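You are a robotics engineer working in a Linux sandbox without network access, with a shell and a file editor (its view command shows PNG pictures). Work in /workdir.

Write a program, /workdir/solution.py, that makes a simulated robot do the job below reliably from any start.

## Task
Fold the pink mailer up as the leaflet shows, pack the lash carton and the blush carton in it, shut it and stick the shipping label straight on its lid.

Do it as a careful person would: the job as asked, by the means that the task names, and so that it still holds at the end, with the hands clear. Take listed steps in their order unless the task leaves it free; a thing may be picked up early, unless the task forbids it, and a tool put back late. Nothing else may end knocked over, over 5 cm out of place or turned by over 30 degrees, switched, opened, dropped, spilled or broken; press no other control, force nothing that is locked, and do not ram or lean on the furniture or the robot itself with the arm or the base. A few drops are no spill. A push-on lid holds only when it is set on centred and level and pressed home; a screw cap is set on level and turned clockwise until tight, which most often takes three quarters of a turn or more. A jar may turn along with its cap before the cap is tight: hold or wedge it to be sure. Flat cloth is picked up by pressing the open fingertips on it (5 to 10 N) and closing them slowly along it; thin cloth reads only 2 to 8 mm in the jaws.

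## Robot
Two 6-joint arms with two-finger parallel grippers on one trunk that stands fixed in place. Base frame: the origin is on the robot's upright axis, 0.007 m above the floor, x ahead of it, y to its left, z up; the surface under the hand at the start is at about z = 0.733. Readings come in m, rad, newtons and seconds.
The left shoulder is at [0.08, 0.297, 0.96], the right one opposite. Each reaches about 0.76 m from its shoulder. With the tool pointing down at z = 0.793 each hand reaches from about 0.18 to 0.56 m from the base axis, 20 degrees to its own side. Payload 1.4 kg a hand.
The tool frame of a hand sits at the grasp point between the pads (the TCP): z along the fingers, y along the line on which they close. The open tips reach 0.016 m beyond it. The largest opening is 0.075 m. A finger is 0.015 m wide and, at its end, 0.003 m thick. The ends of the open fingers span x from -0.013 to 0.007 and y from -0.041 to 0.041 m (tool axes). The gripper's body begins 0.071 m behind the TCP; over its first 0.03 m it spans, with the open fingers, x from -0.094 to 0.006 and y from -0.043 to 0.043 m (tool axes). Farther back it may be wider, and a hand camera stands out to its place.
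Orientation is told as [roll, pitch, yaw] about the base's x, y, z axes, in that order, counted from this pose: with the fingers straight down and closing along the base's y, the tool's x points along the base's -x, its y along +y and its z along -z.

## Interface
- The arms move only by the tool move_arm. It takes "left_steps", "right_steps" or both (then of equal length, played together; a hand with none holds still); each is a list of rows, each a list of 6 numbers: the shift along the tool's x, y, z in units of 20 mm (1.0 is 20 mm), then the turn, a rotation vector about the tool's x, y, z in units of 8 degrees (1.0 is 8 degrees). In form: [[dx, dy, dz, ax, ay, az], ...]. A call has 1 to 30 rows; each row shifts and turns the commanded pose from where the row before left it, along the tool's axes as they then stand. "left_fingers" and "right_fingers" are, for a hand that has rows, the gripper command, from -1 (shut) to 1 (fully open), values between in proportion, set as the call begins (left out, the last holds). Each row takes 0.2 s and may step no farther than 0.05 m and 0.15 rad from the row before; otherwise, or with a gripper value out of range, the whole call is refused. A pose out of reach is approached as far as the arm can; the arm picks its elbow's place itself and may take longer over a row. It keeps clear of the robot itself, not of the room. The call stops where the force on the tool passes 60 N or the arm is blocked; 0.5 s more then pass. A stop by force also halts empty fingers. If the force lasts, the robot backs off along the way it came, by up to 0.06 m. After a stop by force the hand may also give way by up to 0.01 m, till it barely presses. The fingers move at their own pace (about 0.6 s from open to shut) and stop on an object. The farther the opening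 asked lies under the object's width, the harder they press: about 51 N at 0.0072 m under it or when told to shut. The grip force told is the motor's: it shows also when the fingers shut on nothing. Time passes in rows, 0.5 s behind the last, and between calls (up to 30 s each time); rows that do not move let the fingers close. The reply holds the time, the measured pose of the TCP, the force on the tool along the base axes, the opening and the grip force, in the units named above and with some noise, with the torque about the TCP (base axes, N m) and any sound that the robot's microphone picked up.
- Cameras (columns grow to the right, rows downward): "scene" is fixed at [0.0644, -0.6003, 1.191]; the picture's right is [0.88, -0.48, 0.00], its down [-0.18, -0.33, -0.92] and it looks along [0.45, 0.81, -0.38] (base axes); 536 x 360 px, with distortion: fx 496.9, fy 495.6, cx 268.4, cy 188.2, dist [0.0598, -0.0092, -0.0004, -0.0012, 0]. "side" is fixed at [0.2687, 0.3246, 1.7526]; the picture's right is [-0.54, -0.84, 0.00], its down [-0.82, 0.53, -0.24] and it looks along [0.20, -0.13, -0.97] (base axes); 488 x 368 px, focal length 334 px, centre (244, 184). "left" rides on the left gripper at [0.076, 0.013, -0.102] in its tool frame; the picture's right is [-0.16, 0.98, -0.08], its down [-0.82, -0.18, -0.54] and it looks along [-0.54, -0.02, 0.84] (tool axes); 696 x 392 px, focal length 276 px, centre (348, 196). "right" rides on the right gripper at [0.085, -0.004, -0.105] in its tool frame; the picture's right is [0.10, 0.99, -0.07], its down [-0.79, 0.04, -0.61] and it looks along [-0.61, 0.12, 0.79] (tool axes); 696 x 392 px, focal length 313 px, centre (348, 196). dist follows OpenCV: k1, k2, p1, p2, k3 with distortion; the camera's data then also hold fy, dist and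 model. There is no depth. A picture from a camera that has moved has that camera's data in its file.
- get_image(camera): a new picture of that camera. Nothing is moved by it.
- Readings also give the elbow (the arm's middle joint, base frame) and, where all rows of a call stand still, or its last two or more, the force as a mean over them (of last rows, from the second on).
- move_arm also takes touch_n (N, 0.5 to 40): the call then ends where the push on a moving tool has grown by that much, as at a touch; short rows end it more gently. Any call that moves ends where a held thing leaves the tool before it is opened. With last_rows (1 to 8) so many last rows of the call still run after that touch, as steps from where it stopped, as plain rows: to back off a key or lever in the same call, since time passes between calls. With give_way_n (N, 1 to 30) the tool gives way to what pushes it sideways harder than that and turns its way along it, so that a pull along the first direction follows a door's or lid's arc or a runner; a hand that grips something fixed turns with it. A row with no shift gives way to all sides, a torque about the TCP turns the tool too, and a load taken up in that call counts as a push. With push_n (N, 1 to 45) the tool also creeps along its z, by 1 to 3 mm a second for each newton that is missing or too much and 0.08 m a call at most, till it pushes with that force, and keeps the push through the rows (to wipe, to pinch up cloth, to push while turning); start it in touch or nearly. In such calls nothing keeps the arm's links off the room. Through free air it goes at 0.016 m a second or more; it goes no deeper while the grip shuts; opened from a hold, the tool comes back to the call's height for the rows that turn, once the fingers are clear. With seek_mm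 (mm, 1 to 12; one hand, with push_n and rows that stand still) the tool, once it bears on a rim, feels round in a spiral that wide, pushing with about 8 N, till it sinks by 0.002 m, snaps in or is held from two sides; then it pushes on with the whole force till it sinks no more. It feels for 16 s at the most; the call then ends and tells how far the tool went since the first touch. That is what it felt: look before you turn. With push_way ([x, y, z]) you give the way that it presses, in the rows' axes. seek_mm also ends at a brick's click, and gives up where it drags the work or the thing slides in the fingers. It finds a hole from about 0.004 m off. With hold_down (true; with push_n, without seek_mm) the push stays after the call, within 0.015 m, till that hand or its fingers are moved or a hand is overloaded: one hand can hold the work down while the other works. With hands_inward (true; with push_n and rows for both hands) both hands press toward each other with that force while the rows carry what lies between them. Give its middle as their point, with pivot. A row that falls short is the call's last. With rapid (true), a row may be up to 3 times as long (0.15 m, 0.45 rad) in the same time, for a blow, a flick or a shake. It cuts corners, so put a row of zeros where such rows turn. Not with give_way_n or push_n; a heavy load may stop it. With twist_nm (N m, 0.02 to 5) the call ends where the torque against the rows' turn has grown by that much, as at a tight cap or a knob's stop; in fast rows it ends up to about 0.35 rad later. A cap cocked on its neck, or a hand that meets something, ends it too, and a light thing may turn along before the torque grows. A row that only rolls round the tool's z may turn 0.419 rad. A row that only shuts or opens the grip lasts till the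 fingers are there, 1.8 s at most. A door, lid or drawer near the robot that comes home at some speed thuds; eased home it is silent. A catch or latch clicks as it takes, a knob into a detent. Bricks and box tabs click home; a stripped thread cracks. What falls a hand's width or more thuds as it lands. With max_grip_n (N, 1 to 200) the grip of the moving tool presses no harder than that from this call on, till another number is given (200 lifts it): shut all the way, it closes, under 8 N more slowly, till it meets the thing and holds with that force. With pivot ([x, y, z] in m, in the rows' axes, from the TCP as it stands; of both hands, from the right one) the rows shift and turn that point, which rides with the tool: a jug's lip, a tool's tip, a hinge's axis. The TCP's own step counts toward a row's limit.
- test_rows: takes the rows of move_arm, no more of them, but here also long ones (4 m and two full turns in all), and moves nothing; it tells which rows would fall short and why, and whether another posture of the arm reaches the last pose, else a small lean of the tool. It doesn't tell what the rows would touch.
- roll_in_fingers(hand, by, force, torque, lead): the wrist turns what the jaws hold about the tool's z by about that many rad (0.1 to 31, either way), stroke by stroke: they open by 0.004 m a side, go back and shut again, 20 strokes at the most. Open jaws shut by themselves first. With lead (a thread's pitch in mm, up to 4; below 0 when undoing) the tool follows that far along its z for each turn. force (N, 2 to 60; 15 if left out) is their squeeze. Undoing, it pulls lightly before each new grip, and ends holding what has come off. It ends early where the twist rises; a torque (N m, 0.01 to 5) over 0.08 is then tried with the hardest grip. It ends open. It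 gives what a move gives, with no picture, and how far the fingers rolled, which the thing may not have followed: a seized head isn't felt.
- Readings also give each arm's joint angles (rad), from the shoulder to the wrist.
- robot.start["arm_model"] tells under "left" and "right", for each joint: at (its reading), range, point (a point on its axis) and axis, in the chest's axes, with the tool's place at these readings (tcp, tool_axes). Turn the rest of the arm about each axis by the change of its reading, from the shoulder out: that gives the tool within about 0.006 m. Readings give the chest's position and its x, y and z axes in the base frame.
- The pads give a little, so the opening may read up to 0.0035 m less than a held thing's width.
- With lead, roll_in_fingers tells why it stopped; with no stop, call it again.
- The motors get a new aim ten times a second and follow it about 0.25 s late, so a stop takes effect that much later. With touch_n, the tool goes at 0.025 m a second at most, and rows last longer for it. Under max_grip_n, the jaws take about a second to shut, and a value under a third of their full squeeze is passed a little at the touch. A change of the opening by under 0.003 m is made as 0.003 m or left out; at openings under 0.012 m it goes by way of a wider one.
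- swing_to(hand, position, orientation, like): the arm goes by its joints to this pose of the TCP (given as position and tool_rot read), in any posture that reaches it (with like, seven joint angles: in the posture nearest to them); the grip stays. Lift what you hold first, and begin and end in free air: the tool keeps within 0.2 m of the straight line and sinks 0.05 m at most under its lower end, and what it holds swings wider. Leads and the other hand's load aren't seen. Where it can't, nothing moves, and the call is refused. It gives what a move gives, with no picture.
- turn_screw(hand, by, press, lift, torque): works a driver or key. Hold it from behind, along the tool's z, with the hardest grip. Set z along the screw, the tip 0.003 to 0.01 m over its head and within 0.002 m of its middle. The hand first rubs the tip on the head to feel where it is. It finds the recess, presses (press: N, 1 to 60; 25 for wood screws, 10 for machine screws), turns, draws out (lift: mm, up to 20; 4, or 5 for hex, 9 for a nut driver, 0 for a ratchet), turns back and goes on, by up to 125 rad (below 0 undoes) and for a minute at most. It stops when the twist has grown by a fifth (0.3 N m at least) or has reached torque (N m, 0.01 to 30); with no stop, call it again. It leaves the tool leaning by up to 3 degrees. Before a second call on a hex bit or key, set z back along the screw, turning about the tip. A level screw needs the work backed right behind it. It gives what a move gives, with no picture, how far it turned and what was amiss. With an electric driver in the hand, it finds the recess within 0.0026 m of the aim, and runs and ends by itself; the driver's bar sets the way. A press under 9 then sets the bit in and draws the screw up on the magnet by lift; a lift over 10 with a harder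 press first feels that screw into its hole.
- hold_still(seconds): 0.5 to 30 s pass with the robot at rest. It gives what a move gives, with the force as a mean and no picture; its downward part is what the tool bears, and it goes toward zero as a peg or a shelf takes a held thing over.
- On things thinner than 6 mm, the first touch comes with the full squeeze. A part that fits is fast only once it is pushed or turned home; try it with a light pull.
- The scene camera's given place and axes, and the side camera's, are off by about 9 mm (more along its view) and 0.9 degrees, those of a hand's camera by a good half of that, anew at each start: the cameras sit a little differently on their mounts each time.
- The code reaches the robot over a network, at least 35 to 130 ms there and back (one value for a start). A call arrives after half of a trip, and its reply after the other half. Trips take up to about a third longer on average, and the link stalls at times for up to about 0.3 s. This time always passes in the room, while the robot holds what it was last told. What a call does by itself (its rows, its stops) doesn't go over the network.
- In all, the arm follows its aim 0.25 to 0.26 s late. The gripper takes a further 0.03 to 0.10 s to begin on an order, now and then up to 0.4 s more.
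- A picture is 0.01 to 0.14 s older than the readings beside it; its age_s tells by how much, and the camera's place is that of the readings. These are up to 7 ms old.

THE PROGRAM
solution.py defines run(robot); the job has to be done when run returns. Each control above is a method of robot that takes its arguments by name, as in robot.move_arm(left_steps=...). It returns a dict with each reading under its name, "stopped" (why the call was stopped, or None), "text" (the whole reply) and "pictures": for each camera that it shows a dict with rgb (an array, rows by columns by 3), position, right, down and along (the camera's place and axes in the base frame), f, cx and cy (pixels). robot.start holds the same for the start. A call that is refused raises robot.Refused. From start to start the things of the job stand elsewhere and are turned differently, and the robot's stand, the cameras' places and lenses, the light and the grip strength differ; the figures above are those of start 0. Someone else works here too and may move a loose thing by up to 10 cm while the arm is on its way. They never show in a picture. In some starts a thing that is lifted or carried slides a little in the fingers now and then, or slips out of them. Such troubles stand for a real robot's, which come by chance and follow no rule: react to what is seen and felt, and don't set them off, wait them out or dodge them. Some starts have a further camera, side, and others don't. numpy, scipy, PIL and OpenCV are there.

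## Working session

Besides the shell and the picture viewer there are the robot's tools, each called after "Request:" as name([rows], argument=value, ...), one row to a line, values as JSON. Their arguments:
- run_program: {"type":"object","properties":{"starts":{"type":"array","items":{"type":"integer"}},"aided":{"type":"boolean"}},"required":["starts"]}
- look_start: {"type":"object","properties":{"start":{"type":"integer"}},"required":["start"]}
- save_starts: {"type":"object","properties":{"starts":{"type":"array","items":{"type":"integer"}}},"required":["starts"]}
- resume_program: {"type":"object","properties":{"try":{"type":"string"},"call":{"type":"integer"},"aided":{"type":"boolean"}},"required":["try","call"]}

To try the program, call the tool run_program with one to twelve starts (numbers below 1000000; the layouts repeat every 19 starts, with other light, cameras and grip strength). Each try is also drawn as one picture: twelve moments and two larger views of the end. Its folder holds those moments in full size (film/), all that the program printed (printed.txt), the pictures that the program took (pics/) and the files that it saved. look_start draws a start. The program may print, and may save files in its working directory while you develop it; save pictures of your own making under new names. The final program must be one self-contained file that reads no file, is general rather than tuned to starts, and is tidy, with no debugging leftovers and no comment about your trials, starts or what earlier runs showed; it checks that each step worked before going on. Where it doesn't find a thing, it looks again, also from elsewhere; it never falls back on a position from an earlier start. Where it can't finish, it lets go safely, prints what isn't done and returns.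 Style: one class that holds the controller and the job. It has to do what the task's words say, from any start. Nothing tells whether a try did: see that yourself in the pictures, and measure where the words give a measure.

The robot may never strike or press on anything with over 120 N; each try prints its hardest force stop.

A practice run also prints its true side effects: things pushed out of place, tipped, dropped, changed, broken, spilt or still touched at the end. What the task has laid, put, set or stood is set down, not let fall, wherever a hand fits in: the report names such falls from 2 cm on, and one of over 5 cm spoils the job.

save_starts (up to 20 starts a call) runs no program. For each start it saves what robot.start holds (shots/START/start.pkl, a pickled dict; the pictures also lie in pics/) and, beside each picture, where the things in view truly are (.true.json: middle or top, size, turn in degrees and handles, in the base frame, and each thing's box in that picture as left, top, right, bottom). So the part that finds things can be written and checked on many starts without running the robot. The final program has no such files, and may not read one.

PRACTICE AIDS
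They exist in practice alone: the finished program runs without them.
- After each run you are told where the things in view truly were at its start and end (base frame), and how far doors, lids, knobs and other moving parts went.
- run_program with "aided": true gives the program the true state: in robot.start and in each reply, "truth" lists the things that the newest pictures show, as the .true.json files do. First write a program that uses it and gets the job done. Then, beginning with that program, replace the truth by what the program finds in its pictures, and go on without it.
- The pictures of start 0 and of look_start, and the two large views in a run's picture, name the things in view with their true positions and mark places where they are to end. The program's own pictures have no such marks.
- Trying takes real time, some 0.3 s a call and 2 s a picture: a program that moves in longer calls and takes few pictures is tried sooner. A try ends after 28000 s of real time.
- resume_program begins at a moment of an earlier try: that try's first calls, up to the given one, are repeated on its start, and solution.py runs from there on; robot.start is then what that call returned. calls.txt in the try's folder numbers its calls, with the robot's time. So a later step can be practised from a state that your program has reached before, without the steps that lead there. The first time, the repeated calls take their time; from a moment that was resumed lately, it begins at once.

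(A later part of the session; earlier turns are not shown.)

View /workdir/v/rep.png

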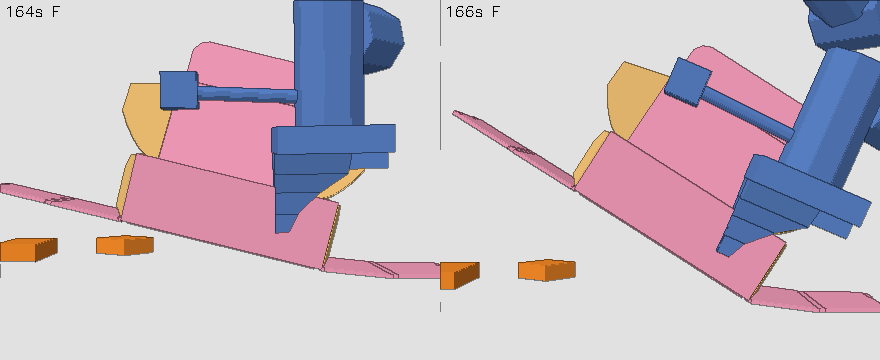

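```bash
cd /workdir && python3 - <<'E'
s=open('src/e_fold.py').read()
s=s.replace("pose((98, 0, 0), turn(1, tilt * DEG)) @ pose((-98, 0, 0))","pose((-98, 0, 0), turn(1, -tilt * DEG)) @ pose((98, 0, 0))").replace("over its far end","over its own end")
s=s.replace("tilt, 42, 20, press)","tilt, -60, -12, press)").replace("on the side that is away from the hand","on the hand's side")
s=s.replace("self.near(OTHER[hand], (-330, -100, 190), (0, 0, -1))","self.near(OTHER[hand], (-290, -40, 150), slant(20, 0), slant(90, -130))")
open('src/e_fold.py','w').write(s)
s=open('dev/e10.py').read()
s=s.replace("j.start_side('left')","j.start_side('right')")
open('dev/e10.py','w').write(s)
E
./m.sh rears n=9
```

```text
command:356 <move:380 <start_side:747 <<lambda>:874 <experiment:882 RuntimeError("the right hand can't reach [354.  99. 823.]")
took 0 s
```

```bash
cd /workdir && python3 - <<'E'
s=open('src/e_fold.py').read()
s=s.replace("pose((-98, 0, 0), turn(1, -tilt * DEG)) @ pose((98, 0, 0))","pose((98, 0, 0), turn(1, tilt * DEG)) @ pose((-98, 0, 0))").replace("over its own end","over its far end")
s=s.replace("tilt, -60, -12, press)","tilt, -16, 42, press)").replace("on the hand's side","on the far side").replace("1.5 + tilt / 30","1.5 + tilt / 60")
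open('src/e_fold.py','w').write(s)
s=open('dev/e10.py').read()
s=s.replace("j.start_side('right')","j.start_side('left')")
open('dev/e10.py','w').write(s)
E
./m.sh rears n=9
```

```text
[3 163.2] pinch l[-17 -60 29] F[-1 -1 1] w0.8 box[-11 3 0] 0 bw=69 fw=78 lbe=76 lfe=76 llw=5 rbe=80 rfe=78 |  L.pad>front:25 L.fin>front:18
[4 164.5] 20 l[ -1 -61 62] F[-2 -0 0] w0.8 box[-1 -3 32] -0 tilt13 bw=69 fw=82 lbe=76 lfe=76 llw=5 rbe=79 rfe=78 riw=3 row=6 rwt=3 | L.pad>front:49 L.fin>front:17
[5 165.8] 45 l[ 38 -60 97] F[-2 -2 1] w0.7 box[34 -2 73] -1 tilt26 bw=69 fw=87 lbe=76 lfe=76 llw=5 rbe=79 rfe=78 riw=4 row=8 rwt=4 | L.pad>front:63 L.fing>front:9 L.fin>front:23
[6 166.9] 66 l[ 72 -56 117] F[-12 -5 2] w2.6 box[62 1 96] -1 tilt41 bw=69 fw=89 lbe=76 lfe=76 llw=5 rbe=79 rfe=78 riw=7 row=19 rwt=7 | L.pad>front:42 GHOST:28 L.j5>R.slider:6
[7 169.9] held l[ 72 -57 116] F[-7 -1 3] w2.5 box[63 1 95] -1 tilt39 bw=69 fw=88 lbe=76 lfe=76 llw=5 rbe=79 rfe=78 riw=7 row=18 rwt=7 | L.pad>front:7 L.j5>R.slider:10
[8 172.6] down l[ -7 -47 44] F[ 3 -1 11] w2.5 box[ 3 11 23] -3 tilt14 bw=69 fw=83 lbe=76 lfe=76 llw=5 low=14 rbe=79 rfe=78 row=3 | GHOST:13 L.pad>front:16 L.j5>R.slider:3
[10 173.9] seen box[-9 10 -0] -3 bw=69 fw=79 lbe=76 lfe=76 llw=5 rbe=78 rfe=78 | 
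[12 181.1] over l[-47 13 69] F[-0 1 1] w75.0  bw=69 fw=79 lbe=76 lfe=75 llw=5 rbe=78 rfe=77 | 
[13 182.2] on l[-57 17 54] F[-0 -1 15] w75.0 box[ 0 -0 1] -0 bw=68 fw=83 lbe=60 lfe=62 llw=5 rbe=78 rfe=77 | L.fin>left_front_ear:6 L.fing>left_back_ear:10
[14 183.1] half l[-70 13 47] F[-4 -1 18] w44.8 box[-0 -0 8] -0 tilt5 bw=89 fw=82 lbe=43 lfe=61 llw=5 low=5 rbe=78 rfe=77 | L.fing>left_back_ear:19
[15 184.0] drawn l[-72 9 28] F[-3 3 17] w17.7 box[ 5 -4 10] 1 tilt6 bw=73 fw=93 lbe=50 lfe=53 llw=4 low=6 rbe=78 rfe=77 row=3 | L.fin>left_wing:2 L.fing>left_back_ear:17 L.fin>left_front_ear:59 L.fin>left_back_ear:1
[16 184.0] seen box[ 5 -4 10] 1 tilt6 bw=73 fw=93 lbe=50 lfe=53 llw=4 low=6 rbe=78 rfe=77 row=3 | 
[17 186.7] at r[213 -7 3] F[ 4 -1 4] w0.0 box[ 0 -0 10] 0 tilt6 bw=71 fw=93 lbe=49 lfe=53 llw=4 low=6 rbe=78 rfe=77 row=3 | L.fin>left_front_ear:15 L.fin>left_back_ear:1 R.tip>table:12 R.fin>right_inner:1
[18 188.6] up r[103 -9 108] F[ 7 -2 -0] w0.0 box[-1 -8 4] 1 tilt2 bw=66 fw=73 lbe=47 lfe=57 llw=5 rbe=86 rfe=87 riw=5 row=84 rwt=6 | R.tip>table:2 L.fin>left_front_ear:14 L.fin>left_back_ear:3 R.fin>right_inner:4  R.tip>right_inne
[19 189.7] open r[123 -13 96] F[-3 2 0] w63.9 box[ 0 -11 3] 0 tilt2 bw=66 fw=72 lbe=48 lfe=58 llw=5 rbe=92 rfe=92 riw=5 row=91 rwt=6 | L.tip>floor:9 L.fin>left_front_ear:2 L.fin>left_back_ear:3 R.tip>right_inner:3
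[20 190.6] 55 r[103 -13 84] F[ 8 -2 3] w63.8 box[ 0 -11 -0] -0 bw=66 fw=69 lbe=47 lfe=60 llw=5 rbe=112 rfe=114 riw=9 row=99 rwt=20 | L.tip>floor:8 L.fin>left_front_ear:2 L.fin>left_back_ear:2 R.tip>right_inner:6
[21 191.7] 105 r[ 88 -12 67] F[ 6 -3 8] w57.9 box[ 0 -11 -0] -0 bw=65 fw=66 lbe=47 lfe=60 llw=5 rbe=117 rfe=119 riw=20 row=100 rwt=58 | L.tip>floor:8 L.fin>left_back_ear:3 R.tip>right_inner:8
[22 192.8] 46 r[72 -8 59] F[ 7 -3 8] w46.0 box[ 0 -11 -0] 0 bw=65 fw=66 lbe=48 lfe=60 llw=5 rbe=116 rfe=118 riw=44 row=100 rwt=54 | L.tip>floor:8 L.fin>left_back_ear:1 R.tip>right_inner:10
[23 194.3] soft r[73 -8 59] F[-5 0 10] w35.0 box[ 0 -11 -0] 0 bw=65 fw=66 lbe=48 lfe=60 llw=5 rbe=116 rfe=116 riw=51 row=100 rwt=51 | L.tip>floor:8 L.fin>left_back_ear:1 R.pad>right_outer:10 R.tip>right_inner:11 R.pad>right_inner:
[24 195.2] hard r[77 -8 60] F[-1 -2 12] w27.3 box[ 0 -11 -0] 0 bw=65 fw=66 lbe=48 lfe=60 llw=5 rbe=111 rfe=111 riw=88 row=99 rwt=24 | L.tip>floor:8 L.fin>left_front_ear:1 L.fin>left_back_ear:1 R.pad>right_outer:25 R.tip>right_inne
[25 196.7] off r[ 96 -13 98] F[ 2 -2 -1] w40.0 box[ 2 -12 -0] -0 bw=65 fw=66 lbe=48 lfe=60 llw=5 rbe=81 rfe=79 riw=52 row=68 rwt=32 | L.tip>floor:9 L.fin>left_front_ear:2 L.fin>left_back_ear:1 R.pad>right_outer:25 R.tip>right_inne
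[26 196.7] seen box[ 2 -12 -0] -0 bw=65 fw=66 lbe=48 lfe=60 llw=5 rbe=81 rfe=79 riw=52 row=68 rwt=32 | 
took 4 s
```

View /workdir/v/rep.png

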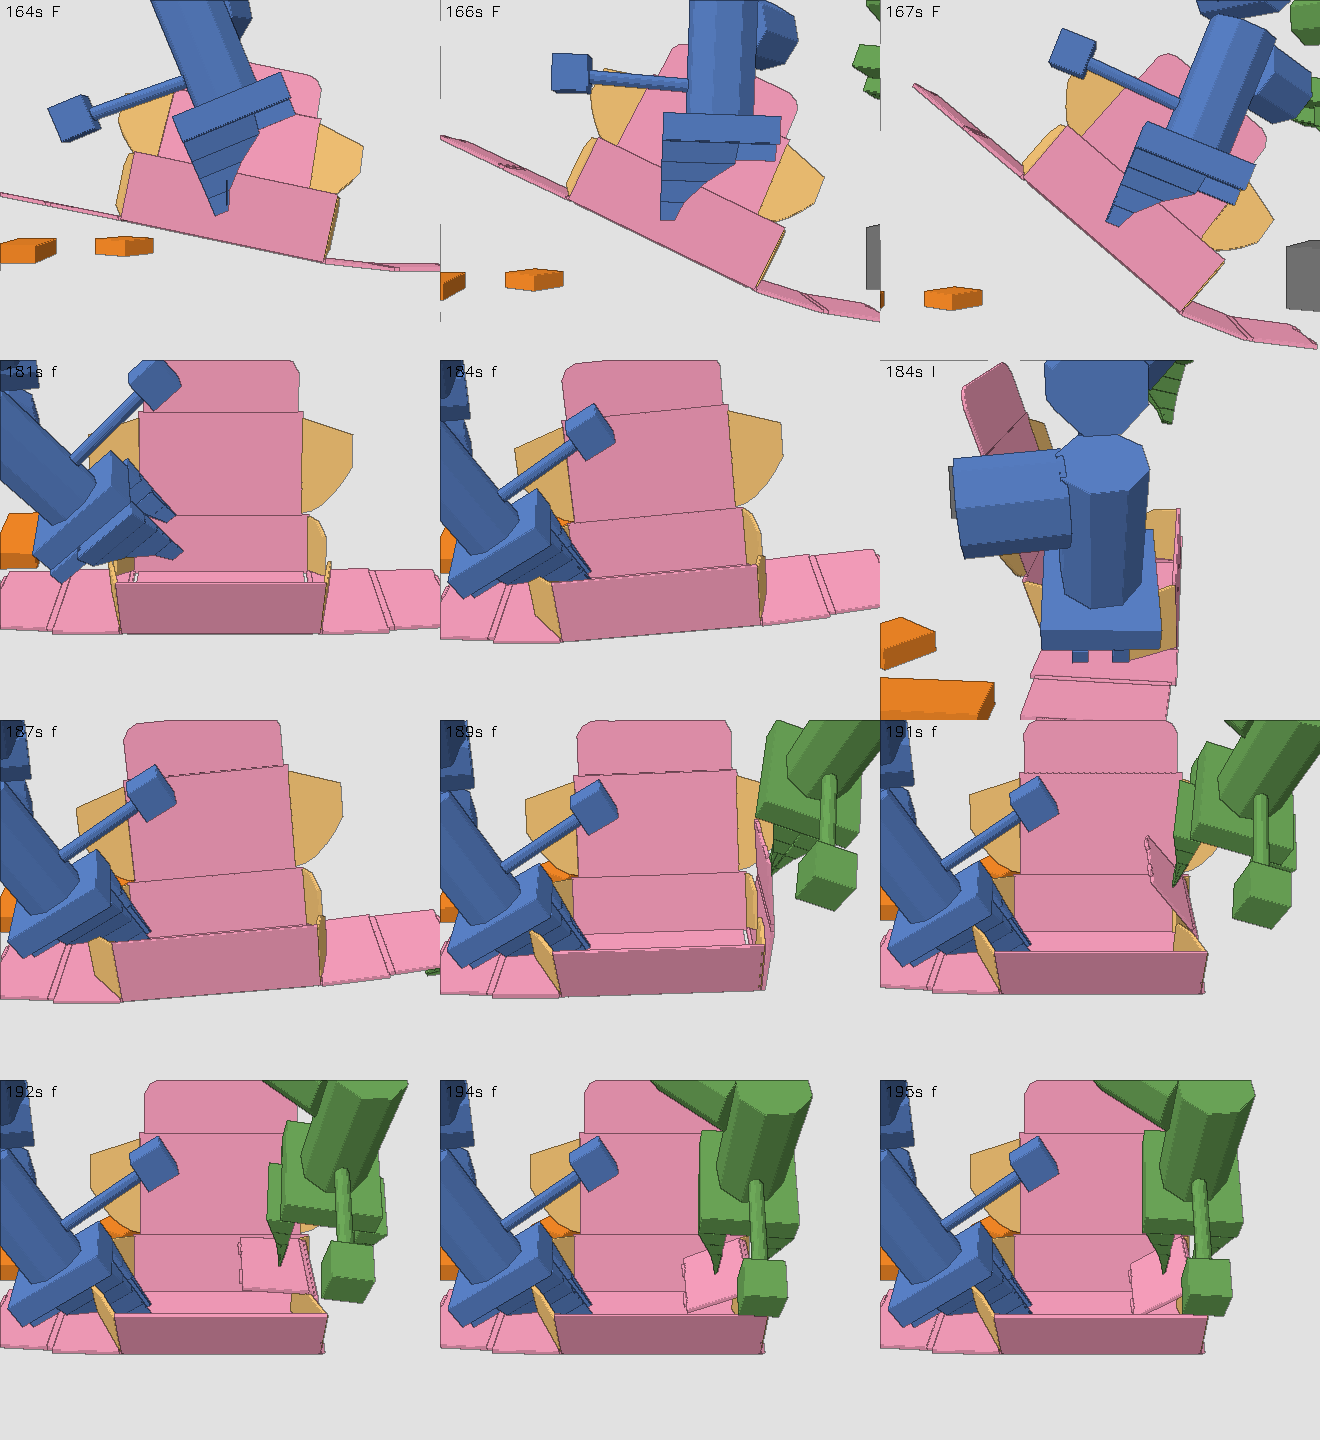

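```bash
cd /workdir && python3 - <<'E'
s=open('src/e_fold.py').read()
s=s.replace("self.near(OTHER[hand], (-290, -40, 150), slant(20, 0), slant(90, -130))","self.near(OTHER[hand], (-350, -110, 140), slant(30, 0), slant(90, -130))")
s=s.replace('''        self.move(fingers={hand: 30}, **{hand: [point(86)] * 2 + [point(84, 55)]})
''','''        self.move(**{hand: [point(92, 0, 0, 12)]}); status(self, "hold", hand)

    def right_lid(self, hand):
        """Pushes the lid forward by its wing, after which the back wall stays as upright as its crease lets it."""
        point = lambda angle, out=0, pull=0: self.near(hand, carry(folded({"back": angle})["back"], (-112 - out, 180, -4)), slant(70, -15), push=(0, -pull, 0))
        start = self.angles["back"] - 8
        self.move(fingers={hand: 0}, speed=200, **{hand: [point(start, 60), point(start), point(80, 0, 1), point(95, 0, 1.5), point(95, 0, 1.5)]}); status(self, "pushed", hand); snap(self, "f")
        self.move(speed=200, **{hand: [point(78), point(78, 60)]}); status(self, "left", hand)
''')
open('src/e_fold.py','w').write(s)
s=open('dev/e10.py').read()
s=s.replace("yield 'rails',lambda:j.draw_walls_up('left')","yield 'rlid',lambda:j.right_lid('right')")
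open('dev/e10.py','w').write(s)
E
./m.sh rears n=9 k=2
```

```text
[3 163.0] pinch l[-16 -60 29] F[-1 -1 1] w2.4 box[-11 3 0] 0 bw=69 fw=78 lbe=76 lfe=76 llw=5 rbe=80 rfe=78 |  L.pad>front:23 L.fin>front:15
[4 164.3] 20 l[ -1 -61 62] F[-2 -2 0] w1.9 box[-1 -3 32] -0 tilt13 bw=67 fw=84 lbe=76 lfe=76 llw=5 rbe=80 rfe=78 riw=3 row=6 rwt=3 | L.pad>front:39
[5 165.6] 45 l[ 38 -60 97] F[-3 -2 1] w2.1 box[33 -2 73] -1 tilt27 bw=69 fw=87 lbe=76 lfe=76 llw=5 rbe=79 rfe=78 riw=4 row=9 rwt=5 | L.pad>front:36 L.fin>front:25
[6 166.7] 66 l[ 78 -59 111] F[-6 -4 -0] w2.5 box[70 -2 90] -1 tilt38 bw=69 fw=88 lbe=76 lfe=76 llw=5 rbe=79 rfe=78 riw=6 row=19 rwt=7 | L.pad>front:34 L.fin>front:30
[7 169.7] held l[ 79 -60 110] F[-2 -1 1] w2.5 box[73 -3 88] -2 tilt36 bw=69 fw=89 lbe=76 lfe=76 llw=5 rbe=79 rfe=78 riw=6 row=17 rwt=6 | L.pad>front:15
[8 172.4] down l[ -7 -47 45] F[ 3 -1 12] w2.5 box[ 4 12 25] -2 tilt15 bw=68 fw=83 lbe=76 lfe=76 llw=5 low=15 rbe=78 rfe=78 row=3 | L.pad>front:19
[9 173.3] hold l[-20 -53 22] F[ 4 -3 10] w2.5 box[-17 4 -0] -2 bw=68 fw=90 lbe=76 lfe=76 llw=5 rbe=78 rfe=78 row=3 | L.pad>front:17
[10 173.3] seen box[-17 4 -0] -2 bw=68 fw=90 lbe=76 lfe=76 llw=5 rbe=78 rfe=78 row=3 | 
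command:356 <move:380 <right_lid:759 <<lambda>:882 <experiment:889 RuntimeError("the right hand can't reach [537. -14. 844.]")
took 2 s
```

Request:
resume_program(try="054_start9", call=106, aided=true)

```text
start 9: the program ran to its end; ended at 217 s after 11 calls; force stops 0; side effects: order box front is still touched; picture: runs/058_start9/film.png
truly, at the start (base frame, m): pink mailer middle [0.439, 0.037, 0.74], turned -90.0 degrees; lash carton middle [0.579, 0.375, 0.748], turned 176.0 degrees; pink mailer inside top [0.443, 0.037, 0.742], turned -90.0 degrees; blush carton middle [0.628, 0.262, 0.748], turned -131.0 degrees; shipping label middle [0.562, -0.211, 0.814], turned -124.0 degrees; pink mailer right front ear middle [0.353, -0.083, 0.74], turned to -0.0 degrees (shut 90.0, open 0.0); pink mailer right outer wall middle [0.44, -0.093, 0.74], turned to -0.0 degrees (shut 90.0, open 0.0); pink mailer right wall top middle [0.44, -0.128, 0.74], turned to 0.0 degrees (shut 90.0, open 0.0); pink mailer right inner wall middle [0.44, -0.162, 0.74], turned to 0.0 degrees (shut 90.0, open 0.0); pink mailer front wall middle [0.352, 0.037, 0.74], turned to 0.0 degrees (shut 90.0, open 0.0); pink mailer right back ear middle [0.526, -0.083, 0.74], turned to 0.0 degrees (shut 90.0, open 0.0); pink mailer back wall middle [0.528, 0.037, 0.74], turned to -0.0 degrees (shut 90.0, open 0.0); pink mailer left front ear middle [0.353, 0.157, 0.74], turned to -0.0 degrees (shut 90.0, open 0.0); label feeder middle [0.596, -0.234, 0.776], turned -124.0 degrees; pink mailer left outer wall middle [0.439, 0.167, 0.74], turned to -0.0 degrees (shut 90.0, open 0.0); pink mailer right lid wing middle [0.614, -0.073, 0.74], turned to 0.0 degrees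 (shut 90.0, open 0.0)
truly, at the end (base frame, m): pink mailer middle [0.439, 0.153, 0.74], turned -95.0 degrees; lash carton middle [0.579, 0.375, 0.748], turned 176.0 degrees; pink mailer inside top [0.443, 0.152, 0.742], turned -95.0 degrees; blush carton middle [0.628, 0.262, 0.748], turned -131.0 degrees; shipping label middle [0.562, -0.211, 0.814], turned -124.0 degrees; pink mailer front wall middle [0.383, 0.157, 0.772], turned to 90.9 degrees (shut 90.0, open 0.0); pink mailer left front ear middle [0.416, 0.252, 0.77], turned to 86.3 degrees (shut 90.0, open 0.0); pink mailer right front ear middle [0.4, 0.059, 0.77], turned to 85.8 degrees (shut 90.0, open 0.0); pink mailer left outer wall middle [0.449, 0.282, 0.741], turned to 0.1 degrees (shut 90.0, open 0.0); pink mailer back wall middle [0.51, 0.147, 0.768], turned to 61.0 degrees (shut 90.0, open 0.0); pink mailer left back ear middle [0.497, 0.252, 0.778], turned to 70.2 degrees (shut 90.0, open 0.0); pink mailer left wall top middle [0.452, 0.317, 0.741], turned to 1.1 degrees (shut 90.0, open 0.0); pink mailer right outer wall middle [0.428, 0.028, 0.757], turned to 31.3 degrees (shut 90.0, open 0.0); pink mailer right back ear middle [0.48, 0.048, 0.779], turned to 75.3 degrees (shut 90.0, open 0.0); pink mailer lid middle [0.552, 0.143, 0.844], turned to -0.0 degrees (shut 90.0, open 0.0); pink mailer left inner wall middle [0.455, 0.351, 0.742], turned to 1.1 degrees (shut 90.0, open 0.0)
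truly, parts that move: pink mailer right front ear turns from 90 (shut) to 0 (open) degrees: -0 at the start, -0.9 to 155 on the way, 85.8 at the end; pink mailer right outer wall turns from 90 (shut) to 0 (open) degrees: -0 at the start, -0 to 65.1 on the way, 31.3 at the end; pink mailer right wall top turns from 90 (shut) to 0 (open) degrees: 0 at the start, -0.4 to 1.2 on the way, 1.2 at the end; pink mailer right inner wall turns from 90 (shut) to 0 (open) degrees: 0 at the start, 0 to 0.3 on the way, 0.3 at the end; pink mailer front wall turns from 90 (shut) to 0 (open) degrees: 0 at the start, 0 to 90.9 on the way, 90.9 at the end; pink mailer right back ear turns from 90 (shut) to 0 (open) degrees: 0 at the start, -1.4 to 146.8 on the way, 75.3 at the end; pink mailer back wall turns from 90 (shut) to 0 (open) degrees: -0 at the start, -0 to 73.5 on the way, 61 at the end; pink mailer left front ear turns from 90 (shut) to 0 (open) degrees: -0 at the start, -0 to 86.4 on the way, 86.3 at the end
```

```bash
cd /workdir && ./last.sh | cut -c1-170
```

```text
## runs/058_start9
resumed /workdir/runs/054_start9/state_103_rears.pkl
[106 205.7] pinch l[-17 -60 30] F[-1 0 -0] w2.2 box[-4 5 1] -0 tilt1 bw=60 fw=77 lbe=70 lfe=86 rbe=76 rfe=80
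[107 207.2] 20 l[ 3 -56 67] F[-2 -5 1] w2.2 box[ 5 3 34] 0 tilt19 bw=60 fw=85 lbe=70 lfe=86 rbe=76 rfe=80 row=18
[108 208.7] 45 l[ 41 -56 102] F[-2 -2 1] w2.2 box[30 4 69] 0 tilt44 bw=60 fw=86 lbe=70 lfe=86 rbe=75 rfe=82 row=44
[109 209.9] 66 l[ 83 -57 119] F[4 3 4] w2.2 box[58 2 90] 1 tilt65 bw=61 fw=85 lbe=70 lfe=86 rbe=75 rfe=85 row=65
[110 213.5] held l[ 82 -56 119] F[1 0 3] w2.2 box[58 2 90] 1 tilt65 bw=61 fw=85 lbe=70 lfe=86 rbe=75 rfe=85 row=65
[111 216.3] down l[-15 -56 31] F[ 2 -2 2] w2.2 box[-1 3 1] -1 bw=61 fw=85 lbe=70 lfe=86 rbe=75 rfe=80 row=33
[112 217.3] hold l[-16 -53 30] F[ 2 -3 11] w2.2 box[-1 4 0] -1 bw=61 fw=91 lbe=70 lfe=86 rbe=75 rfe=86 row=31
[113 217.3] seen box[-1 4 0] -1 bw=61 fw=91 lbe=70 lfe=86 rbe=75 rfe=86 row=31
== state 113 rstart
command:356 <move:380 <right_lid:759 <<lambda>:882 <experiment:889 RuntimeError("the right hand can't reach [551. -31. 835.]")
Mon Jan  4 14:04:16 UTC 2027
```

```bash
cd /workdir
python3 - <<'E'
s=open('src/e_fold.py').read()
a=s.index("    def draw_walls_up"); b=s.index("    def on_front_wall")
s=s[:a]+s[b:]
a=s.index("    def right_lid"); b=s.index("    def roll_side")
s=s[:a]+'''    def right_lid(self, hand):
        """Pulls the back wall forward by its ear, after which it stays as upright as its crease lets it."""
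        def point(wall, ear, back=0, pull=0):
            frame = folded({"back": wall, "left back ear": ear})["left back ear"]
            along = unit([0.85, -1, 0])
            return self.near(hand, (-95 - 38, 56.5 + 34, CARD / 2) - back * along, along, (-1, 0, 0), (-pull, -pull, 0), on=frame)
        wall, ear = self.angles["back"], self.angles[hand + " back ear"]
        self.move(fingers={hand: 44}, speed=200, **{hand: [point(wall + 10, 85, 90), point(wall, ear, 45), point(wall, ear)]})
        self.grip(hand); status(self, "ear", hand)
        self.move(**{hand: [point(94, 90, 0, 2)] * 2}); status(self, "ear down", hand); snap(self, "f")
        self.move(fingers={hand: 24}, **{hand: [point(88, 86)] * 2 + [point(86, 86, 60)]}); status(self, "left", hand)

'''+s[b:]
s=s.replace("[point(start, 0, 90, 45), point(start, 0, 45, 45)]","[point(start + 22, 0, 95, 25), point(start, 0, 90, 45), point(start, 0, 45, 45)]")
s=s.replace('''        self.move(fingers={hand: 40}, **{hand: [astride(28, 10)] * 2''','''        if not any("click" in line for line in self.heard): keep(self, "pinched"); 1 / 0
        self.move(fingers={hand: 40}, **{hand: [astride(28, 10)] * 2''')
open('src/e_fold.py','w').write(s)
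s=open('rep.py').read()
s=s.replace('<default class="pad"><geom mass="0" friction="{mu}" priority="2"/>','<default class="pad"><geom mass="0" friction="{mu} 0.03 0.01" condim="4" priority="3"/>')
open('rep.py','w').write(s)
E
./m.sh rears n=9
```

```text
[3 163.0] pinch l[-17 -60 29] F[-1 -1 2] w2.4 box[-11 2 0] 0 bw=69 fw=78 lbe=76 lfe=76 llw=5 rbe=80 rfe=78 |  L.pad>front:59
[4 164.3] 20 l[ 2 -59 65] F[-2 -1 1] w2.0 box[ 0 -1 38] -0 tilt17 bw=68 fw=86 lbe=76 lfe=76 llw=5 rbe=79 rfe=78 riw=3 row=10 rwt=4 | L.pad>front:62
[5 165.6] 45 l[ 38 -59 98] F[-3 -2 1] w1.4 box[29 -1 76] -0 tilt41 bw=69 fw=87 lbe=76 lfe=76 llw=5 rbe=79 rfe=78 riw=5 row=31 rwt=5 | L.pad>front:54
[6 166.7] 66 l[ 78 -58 112] F[-6 -4 0] w2.5 box[61 -0 94] 1 tilt61 bw=70 fw=86 lbe=76 lfe=76 llw=5 rbe=79 rfe=82 riw=3 row=54 rwt=4 | L.pad>front:13
[7 169.7] held l[ 79 -59 111] F[-1 -1 1] w2.5 box[63 -1 93] 0 tilt61 bw=70 fw=86 lbe=76 lfe=76 llw=5 rbe=79 rfe=82 riw=3 row=54 rwt=4 | L.pad>front:16
[8 172.4] down l[-17 -57 27] F[1 1 3] w2.6 box[-8 1 5] -1 tilt3 bw=69 fw=85 lbe=76 lfe=76 llw=5 low=3 rbe=79 rfe=79 row=23 | L.pad>front:16
[9 173.3] hold l[-19 -56 24] F[ 3 -4 12] w2.5 box[-11 0 2] -1 tilt1 bw=69 fw=91 lbe=76 lfe=76 llw=5 rbe=79 rfe=79 row=23 | L.pad>front:7
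[10 173.3] seen box[-11 0 2] -1 tilt1 bw=69 fw=91 lbe=76 lfe=76 llw=5 rbe=79 rfe=79 row=23 | 
[12 176.9] ear r[101 31 47] F[ 2 -3 -0] w2.5 box[-2 -0 -0] 0 bw=68 fw=91 lbe=76 lfe=76 llw=5 rbe=78 rfe=79 row=22 | L.pad>front:16 R.fin>right_wing:0 R.pad>right_back_ear:12
[13 178.4] ear down r[93 14 34] F[-3 3 4] w2.5 box[-2 -0 1] 0 tilt1 bw=92 fw=92 lbe=76 lfe=76 llw=5 rbe=89 rfe=78 row=17 | L.pad>front:13 R.pad>right_back_ear:12 R.fing>right_front_ear:22
[14 180.1] left r[100 -11 86] F[-3 3 -0] w24.0 box[-2 -0 -0] 0 bw=78 fw=91 lbe=76 lfe=76 llw=5 rbe=81 rfe=71 row=13 | L.pad>front:13 R.fing>right_front_ear:4
[15 180.1] seen box[-2 -0 -0] 0 bw=78 fw=91 lbe=76 lfe=76 llw=5 rbe=81 rfe=71 row=13 | 
[16 182.4] at r[218 -12 14] F[ 4 -1 3] w0.0  bw=77 fw=91 lbe=76 lfe=75 llw=5 rbe=81 rfe=71 row=13 | L.pad>front:12 R.fing>right_inner:2
[17 184.3] up r[102 -6 112] F[ 6 -2 -0] w0.0 box[-3 2 -0] 0 bw=75 fw=91 lbe=75 lfe=75 llw=5 rbe=84 rfe=88 riw=4 row=77 rwt=25 | L.pad>front:25 R.fing>right_inner:4 R.tip>right_inner:4
[18 185.4] open r[115 -13 103] F[-4 2 1] w64.0 box[-3 2 -0] 1 bw=74 fw=91 lbe=75 lfe=75 llw=5 rbe=87 rfe=89 riw=5 row=84 rwt=26 | L.pad>front:7 R.tip>right_inner:2
[19 186.3] 55 r[ 91 -13 91] F[ 6 -2 3] w64.0 box[-3 2 -0] 1 bw=74 fw=91 lbe=75 lfe=75 llw=5 rbe=93 rfe=90 riw=10 row=90 rwt=39 | L.pad>front:7 R.tip>right_inner:3
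[20 187.4] 105 r[ 83 -13 62] F[ 2 -2 5] w58.1 box[-3 2 -0] 1 bw=75 fw=91 lbe=75 lfe=75 llw=5 rbe=88 rfe=89 riw=32 row=85 rwt=70 | L.pad>front:7 R.tip>right_inner:5
[21 188.5] 46 r[ 78 -12 44] F[ 6 -2 4] w46.0 box[-3 1 -0] 1 bw=75 fw=91 lbe=75 lfe=75 llw=5 rbe=88 rfe=89 riw=66 row=87 rwt=63 | L.pad>front:7 R.tip>right_inner:5 R.pad>right_inner:3
[22 190.0] soft r[ 88 -12 41] F[-4 1 6] w18.6 box[-3 1 -0] 1 bw=76 fw=91 lbe=75 lfe=75 llw=5 rbe=89 rfe=89 riw=109 row=89 rwt=52 | L.pad>front:5 R.pad>right_outer:9 R.pad>right_inner:8
[23 190.9] hard r[ 92 -12 40] F[-0 -1 7] w8.2 box[-4 1 -0] 1 bw=77 fw=91 lbe=75 lfe=75 llw=5 rbe=90 rfe=89 riw=124 row=90 rwt=55 | L.pad>front:7 R.pad>right_outer:33 R.pad>right_inner:29
roll_side:765 <<lambda>:875 <experiment:881 ZeroDivisionError('division by zero')
took 4 s
```

```bash
cd /workdir && sed -i 's/along = unit(\[0.85, -1, 0\])/along = unit([0.93, -1, 0])/; s/(-95 - 38, 56.5 + 34, CARD \/ 2) - back \* along, along, (-1, 0, 0)/(-95 - 27, 56.5 + 42, CARD \/ 2) - back * along, along, (-1, 0, 0)/; s/\[point(88, 86)\] \* 2 + \[point(86, 86, 60)\]/[point(88, 86)] * 2 + [self.shifted(hand, (0, 0, 45))]/' src/e_fold.py && ./m.sh rstart n=9 k=1
```

```text
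[2 176.9] ear r[99 45 51] F[ 2 -3 -0] w2.5 box[-2 -0 -0] 0 bw=66 fw=91 lbe=76 lfe=76 llw=5 rbe=79 rfe=79 row=21 | L.pad>front:12 R.fin>right_wing:1 R.pad>right_back_ear:8
[3 178.4] ear down r[93 24 41] F[-3 3 3] w2.4 box[-3 -0 -0] 0 bw=91 fw=91 lbe=76 lfe=76 llw=5 rbe=90 rfe=79 row=21 | L.pad>front:14 R.pad>right_back_ear:18
[4 179.9] left r[96 28 84] F[-0 1 -1] w24.0 box[-3 -0 -0] 0 bw=76 fw=91 lbe=76 lfe=76 llw=5 rbe=81 rfe=79 row=21 | L.pad>front:7
[5 179.9] seen box[-3 -0 -0] 0 bw=76 fw=91 lbe=76 lfe=76 llw=5 rbe=81 rfe=79 row=21 | 
took 1 s
```

```bash
cd /workdir && tail -2 runs/058_start9/calls.txt
```

```text
116 217.3 s move_arm
117 217.4 s get_image
```

Request:
resume_program(try="058_start9", call=116, aided=true)

```text
start 9: the program ran to its end; ended at 238 s after 13 calls; force stops 0; side effects: order box front is still touched; order box right side is still touched; order box right inner is still touched; picture: runs/059_start9/film.png
truly, at the start (base frame, m): pink mailer middle [0.439, 0.037, 0.74], turned -90.0 degrees; lash carton middle [0.579, 0.375, 0.748], turned 176.0 degrees; pink mailer inside top [0.443, 0.037, 0.742], turned -90.0 degrees; blush carton middle [0.628, 0.262, 0.748], turned -131.0 degrees; shipping label middle [0.562, -0.211, 0.814], turned -124.0 degrees; pink mailer right front ear middle [0.353, -0.083, 0.74], turned to -0.0 degrees (shut 90.0, open 0.0); pink mailer right outer wall middle [0.44, -0.093, 0.74], turned to -0.0 degrees (shut 90.0, open 0.0); pink mailer right wall top middle [0.44, -0.128, 0.74], turned to 0.0 degrees (shut 90.0, open 0.0); pink mailer right inner wall middle [0.44, -0.162, 0.74], turned to 0.0 degrees (shut 90.0, open 0.0); pink mailer front wall middle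 [0.352, 0.037, 0.74], turned to 0.0 degrees (shut 90.0, open 0.0); pink mailer right back ear middle [0.526, -0.083, 0.74], turned to 0.0 degrees (shut 90.0, open 0.0); pink mailer back wall middle [0.528, 0.037, 0.74], turned to -0.0 degrees (shut 90.0, open 0.0); pink mailer left front ear middle [0.353, 0.157, 0.74], turned to -0.0 degrees (shut 90.0, open 0.0); label feeder middle [0.596, -0.234, 0.776], turned -124.0 degrees; pink mailer left outer wall middle [0.439, 0.167, 0.74], turned to -0.0 degrees (shut 90.0, open 0.0); pink mailer right lid wing middle [0.614, -0.073, 0.74], turned to 0.0 degrees (shut 90.0, open 0.0)
truly, at the end (base frame, m): pink mailer middle [0.439, 0.153, 0.74], turned -95.0 degrees; lash carton middle [0.579, 0.375, 0.748], turned 176.0 degrees; blush carton middle [0.628, 0.262, 0.748], turned -131.0 degrees; shipping label middle [0.562, -0.211, 0.814], turned -124.0 degrees; pink mailer right inner wall middle [0.432, 0.073, 0.781], turned to 116.5 degrees (shut 90.0, open 0.0); pink mailer right front ear middle [0.4, 0.061, 0.77], turned to 89.5 degrees (shut 90.0, open 0.0); pink mailer right outer wall middle [0.43, 0.055, 0.772], turned to 89.9 degrees (shut 90.0, open 0.0); pink mailer front wall middle [0.383, 0.157, 0.772], turned to 91.2 degrees (shut 90.0, open 0.0); pink mailer right wall top middle [0.43, 0.057, 0.806], turned to 36.8 degrees (shut 90.0, open 0.0); pink mailer right back ear middle [0.472, 0.054, 0.777], turned to 89.5 degrees (shut 90.0, open 0.0); pink mailer left front ear middle [0.416, 0.251, 0.77], turned to 86.3 degrees (shut 90.0, open 0.0); pink mailer back wall middle [0.504, 0.147, 0.771], turned to 73.1 degrees (shut 90.0, open 0.0); pink mailer left outer wall middle [0.45, 0.282,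 0.741], turned to 0.1 degrees (shut 90.0, open 0.0); pink mailer left back ear middle [0.49, 0.252, 0.776], turned to 70.2 degrees (shut 90.0, open 0.0); pink mailer right lid wing middle [0.52, 0.035, 0.854], turned to -0.6 degrees (shut 90.0, open 0.0); pink mailer lid middle [0.529, 0.145, 0.853], turned to -0.2 degrees (shut 90.0, open 0.0)
truly, parts that move: pink mailer right front ear turns from 90 (shut) to 0 (open) degrees: -0 at the start, -0 to 90 on the way, 89.5 at the end; pink mailer right outer wall turns from 90 (shut) to 0 (open) degrees: -0 at the start, -0 to 90.4 on the way, 89.9 at the end; pink mailer right wall top turns from 90 (shut) to 0 (open) degrees: 0 at the start, -0.3 to 53.1 on the way, 36.8 at the end; pink mailer right inner wall turns from 90 (shut) to 0 (open) degrees: 0 at the start, 0 to 116.6 on the way, 116.5 at the end; pink mailer front wall turns from 90 (shut) to 0 (open) degrees: 0 at the start, 0 to 91.3 on the way, 91.2 at the end; pink mailer right back ear turns from 90 (shut) to 0 (open) degrees: 0 at the start, 0 to 97.5 on the way, 89.5 at the end; pink mailer back wall turns from 90 (shut) to 0 (open) degrees: -0 at the start, -0 to 92.2 on the way, 73.1 at the end; pink mailer left front ear turns from 90 (shut) to 0 (open) degrees: -0 at the start, -0 to 86.3 on the way, 86.3 at the end
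```

```bash
cd /workdir && ./last.sh | sed 's/lbe=.. lfe=..//' | cut -c1-170
```

```text
## runs/059_start9
resumed /workdir/runs/058_start9/state_113_rstart.pkl
[115 221.6] ear r[100 54 52] F[-2 2 1] w2.1 box[0 0 0] -0 bw=59 fw=91  rbe=75 rfe=86 row=31
[116 223.6] ear down r[91 25 45] F[ 4 -2 4] w2.1 box[0 0 0] -0 bw=92 fw=91  rbe=89 rfe=86 row=31
[117 225.3] left r[96 27 81] F[ 4 -0 -1] w24.1 box[0 0 1] -0 bw=76 fw=91  rbe=76 rfe=86 row=31
[118 225.3] seen box[0 0 1] -0 bw=76 fw=91  rbe=76 rfe=86 row=31
== state 118 rlid
[119 228.1] at r[204 -11 50] F[-0 -0 3] w0.0 box[0 0 0] 0 bw=76 fw=91  rbe=76 rfe=86 row=31
[120 229.7] up r[101 -13 106] F[ 4 -3 -1] w0.0 box[0 0 0] 0 bw=73 fw=91  rbe=88 rfe=89 riw=5 row=86 rwt=5
[121 230.9] open r[115 -13 102] F[-3 3 1] w64.4 box[0 0 1] 0 bw=73 fw=91  rbe=91 rfe=90 riw=8 row=90 rwt=13
[122 231.9] 55 r[ 93 -13 86] F[ 3 -2 3] w64.4 box[0 0 0] 0 bw=73 fw=91  rbe=94 rfe=90 riw=14 row=90 rwt=42
[123 233.1] 105 r[ 87 -12 60] F[ 1 -1 6] w58.2 box[0 0 0] 0 bw=73 fw=91  rbe=98 rfe=90 riw=59 row=90 rwt=53
[124 234.8] 46 r[ 73 -13 44] F[ 2 -1 4] w46.2 box[0 0 0] 0 bw=72 fw=91  rbe=89 rfe=89 riw=88 row=88 rwt=45
[125 236.5] soft r[ 78 -11 41] F[-6 2 4] w35.8 box[0 0 0] 0 bw=73 fw=91  rbe=89 rfe=90 riw=104 row=89 rwt=38
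[126 237.7] hard r[ 83 -11 41] F[-5 1 7] w24.4 box[0 0 0] 0 bw=73 fw=91  rbe=90 rfe=90 riw=117 row=90 rwt=37
== state 126 pinched
roll_side:765 <<lambda>:875 <experiment:881 ZeroDivisionError('division by zero')
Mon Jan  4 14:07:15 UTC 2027
```

```bash
cd /workdir
python3 - <<'E'
s=open('src/e_fold.py').read()
a=s.index("    def right_lid"); b=s.index("    def roll_side")
s=s[:a]+'''    def clamp_ears(self, hand):
        """Ends with both ears of a side in that hand's jaws, which keeps the front and back walls upright."""
        helper = OTHER[hand]

        def on_ear(wall, ear, back=0, pull=0, press=0):
            along = unit([0.93, -1, 0])
            tip, _ = self.near(helper, (-95 - 27, 56.5 + 42, CARD / 2) - back * along, along, (-1, 0, 0),
                               on=folded({"back": wall, "left back ear": ear})["left back ear"])
            return tip, self.box[:3, :3] @ [0, -pull, -press]
        astride = lambda y, z, pull=0, press=0, x=-96: self.near(hand, (x, y, z), slant(35, 90), push=(0, pull, -press))
        wall, ear = self.angles["back"], self.angles[helper + " back ear"]
        self.move(fingers={helper: 44}, speed=200, **{helper: [on_ear(wall + 10, 85, 90), on_ear(wall, ear, 45), on_ear(wall, ear)]})
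        self.grip(helper); status(self, "ear", helper)
        self.move(**{helper: [on_ear(94, 90, 0, 2, 2), on_ear(94, 90, 0, 2, 11)]}); status(self, "ear down", helper)
        self.move(fingers={hand: 44}, **{hand: [self.shifted(hand, (0, 0, 0))] * 2 + [self.shifted(hand, (-20, -8, 55))]})
        self.move(speed=200, **{hand: [astride(-10, 85, x=-103), astride(9, 40, x=-103), astride(9, 13, x=-103)]}); status(self, "astride", hand)
        self.move(fingers={hand: 10}, **{hand: [astride(9, 13)]}); self.settle(hand); status(self, "settled", hand)
        self.grip(hand, 5); status(self, "clamp", hand); snap(self, "f l")
        self.move(**{hand: [astride(15, 8, 3, 4)] * 2, helper: [on_ear(94, 90, 0, 4, 11)]}); status(self, "drag", hand)
        self.move(**{hand: [astride(17, 8, 5, 6)] * 2, helper: [on_ear(94, 90, 0, 5, 11)]}); status(self, "drag", hand)
        self.grip(hand); status(self, "hard", hand)
        self.move(fingers={helper: 24}, **{hand: [self.near(hand, self.place_of(hand), slant(35, 90), push=(0, 0, -14))],
                                           helper: [on_ear(92, 86)] * 2 + [self.shifted(helper, (0, 0, 45))]}); status(self, "left", hand)

'''+s[b:]
open('src/e_fold.py','w').write(s)
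s=open('dev/e10.py').read()
s=s.replace("yield 'rlid',lambda:j.right_lid('right')","yield 'clamp',lambda:j.clamp_ears('left')")
open('dev/e10.py','w').write(s)
E
./m.sh rstart n=9
```

```text
[2 176.9] ear r[99 45 51] F[ 2 -3 -0] w2.5 box[-2 -0 -0] 0 bw=66 fw=91 lbe=76 lfe=76 llw=5 rbe=79 rfe=79 row=21 | L.pad>front:12 R.fin>right_wing:1 R.pad>right_back_ear:8
[3 178.6] ear down r[92 24 40] F[-1 2 11] w2.5 box[-3 -0 -0] 0 bw=92 fw=91 lbe=76 lfe=76 llw=5 rbe=90 rfe=79 row=21 | L.pad>front:7 R.pad>right_back_ear:18
[5 184.0] astride l[-105 10 15] F[-1 0 2] w44.0 box[-6 8 0] -5 bw=94 fw=81 lbe=75 lfe=75 llw=3 rbe=85 rfe=78 row=21 | R.pad>right_back_ear:11 GHOST:1 L.fin>lid:0 L.fin>left_wing:7
[9 186.8] settled l[-97 9 13] F[-3 -1 2] w10.1 box[-5 7 0] -4 bw=94 fw=81 lbe=75 lfe=94 llw=4 rbe=85 rfe=78 row=21 | R.pad>right_back_ear:7 L.pad>left_front_ear:1 R.fin>right_wing:1 L.fin>left_front_ear:2
[10 188.1] clamp l[-98 7 11] F[-3 -1 2] w3.3 box[-2 5 -0] -3 bw=95 fw=83 lbe=75 lfe=88 llw=4 rbe=87 rfe=78 row=21 | L.pad>left_front_ear:6 L.fin>left_front_ear:6 R.pad>right_back_ear:13 R.fin>right_wing:1
[11 189.0] drag l[-98 11 6] F[-3 -5 7] w3.3 box[-2 6 -0] -3 bw=95 fw=87 lbe=74 lfe=88 llw=4 rbe=87 rfe=78 row=21 | L.pad>left_front_ear:6 R.fin>right_wing:1 R.pad>right_back_ear:20 L.fin>left_front_ear:0
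[12 189.9] drag l[-97 15 6] F[-3 -7 7] w3.5 box[-1 7 -0] -4 bw=95 fw=87 lbe=74 lfe=88 llw=4 rbe=86 rfe=78 row=19 | L.tip>floor:8 L.pad>left_front_ear:6 L.fin>left_front_ear:3 R.fin>right_wing:1 R.pad>right_back_ear:24
[13 190.8] hard l[-98 16 6] F[-5 -6 6] w2.3 box[-0 8 -0] -4 bw=95 fw=87 lbe=72 lfe=86 llw=4 rbe=86 rfe=78 row=18 | L.tip>floor:7 L.pad>left_front_ear:26 R.fin>right_wing:1 R.pad>right_back_ear:26 L.tip>left_outer:2
[14 192.5] left l[-96 17 6] F[-2 0 16] w2.4 box[ 2 8 -0] -5 bw=74 fw=87 lbe=72 lfe=85 llw=4 rbe=81 rfe=61 row=17 | L.tip>floor:9 L.pad>left_front_ear:15 R.fing>right_front_ear:9 L.tip>left_outer:8 R.fin>right_front_ear:1
[15 192.5] seen box[ 2 8 -0] -5 bw=74 fw=87 lbe=72 lfe=85 llw=4 rbe=81 rfe=61 row=17 | 
[16 195.0] at r[216 -11 22] F[ 4 -1 3] w0.0 box[ 0 1 -0] 0 bw=74 fw=87 lbe=72 lfe=86 llw=4 rbe=81 rfe=61 row=17 | L.tip>floor:9 L.pad>left_front_ear:13 L.tip>left_outer:8 R.fing>right_inner:1
[17 196.7] up r[ 94 -13 111] F[ 5 -2 -1] w0.0 box[2 4 1] 2 tilt1 bw=73 fw=86 lbe=72 lfe=88 llw=4 rbe=81 rfe=62 row=19 rwt=38 | L.tip>floor:9 L.pad>left_front_ear:22 L.tip>left_outer:10 R.fing>right_inner:3 R.tip>right_inner:4
[18 197.8] open r[114 -17 100] F[-5 1 0] w64.0 box[2 4 1] 2 bw=73 fw=86 lbe=72 lfe=89 llw=4 rbe=81 rfe=62 row=18 rwt=38 | L.tip>floor:7 L.pad>left_front_ear:11 L.tip>left_outer:15
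[19 198.7] 55 r[ 93 -21 78] F[ 4 -1 -0] w64.0 box[2 4 0] 2 bw=73 fw=86 lbe=72 lfe=89 llw=4 rbe=81 rfe=63 row=19 rwt=38 | L.pad>left_front_ear:11 L.tip>left_outer:15
[20 199.8] 105 r[101 -18 39] F[ 3 -1 0] w58.0 box[2 4 0] 2 bw=73 fw=86 lbe=72 lfe=89 llw=4 rbe=81 rfe=63 row=19 rwt=38 | L.pad>left_front_ear:11 L.tip>left_outer:15
[21 200.9] 46 r[ 91 -21 22] F[ 6 -2 -0] w46.0 box[2 4 0] 2 bw=73 fw=86 lbe=72 lfe=89 llw=4 rbe=81 rfe=71 row=19 rwt=38 | L.pad>left_front_ear:11 L.tip>left_outer:16
[22 202.4] soft r[ 99 -19 19] F[-3 1 1] w2.9 box[2 4 1] 2 bw=73 fw=86 lbe=72 lfe=89 llw=4 rbe=80 rfe=88 row=19 rwt=38 | L.pad>left_front_ear:9 R.fing>right_front_ear:1 L.tip>left_outer:16 R.pad>right_front_ear:9 R.fin>right_front_
[23 203.3] hard r[ 99 -18 20] F[ 0 -0 2] w2.5 box[2 5 1] 3 tilt1 bw=73 fw=86 lbe=72 lfe=89 llw=4 rbe=80 rfe=87 row=19 rwt=37 | L.tip>floor:4 L.pad>left_front_ear:13 R.pad>right_front_ear:14 L.tip>left_outer:16
roll_side:777 <<lambda>:887 <experiment:893 ZeroDivisionError('division by zero')
took 4 s
```

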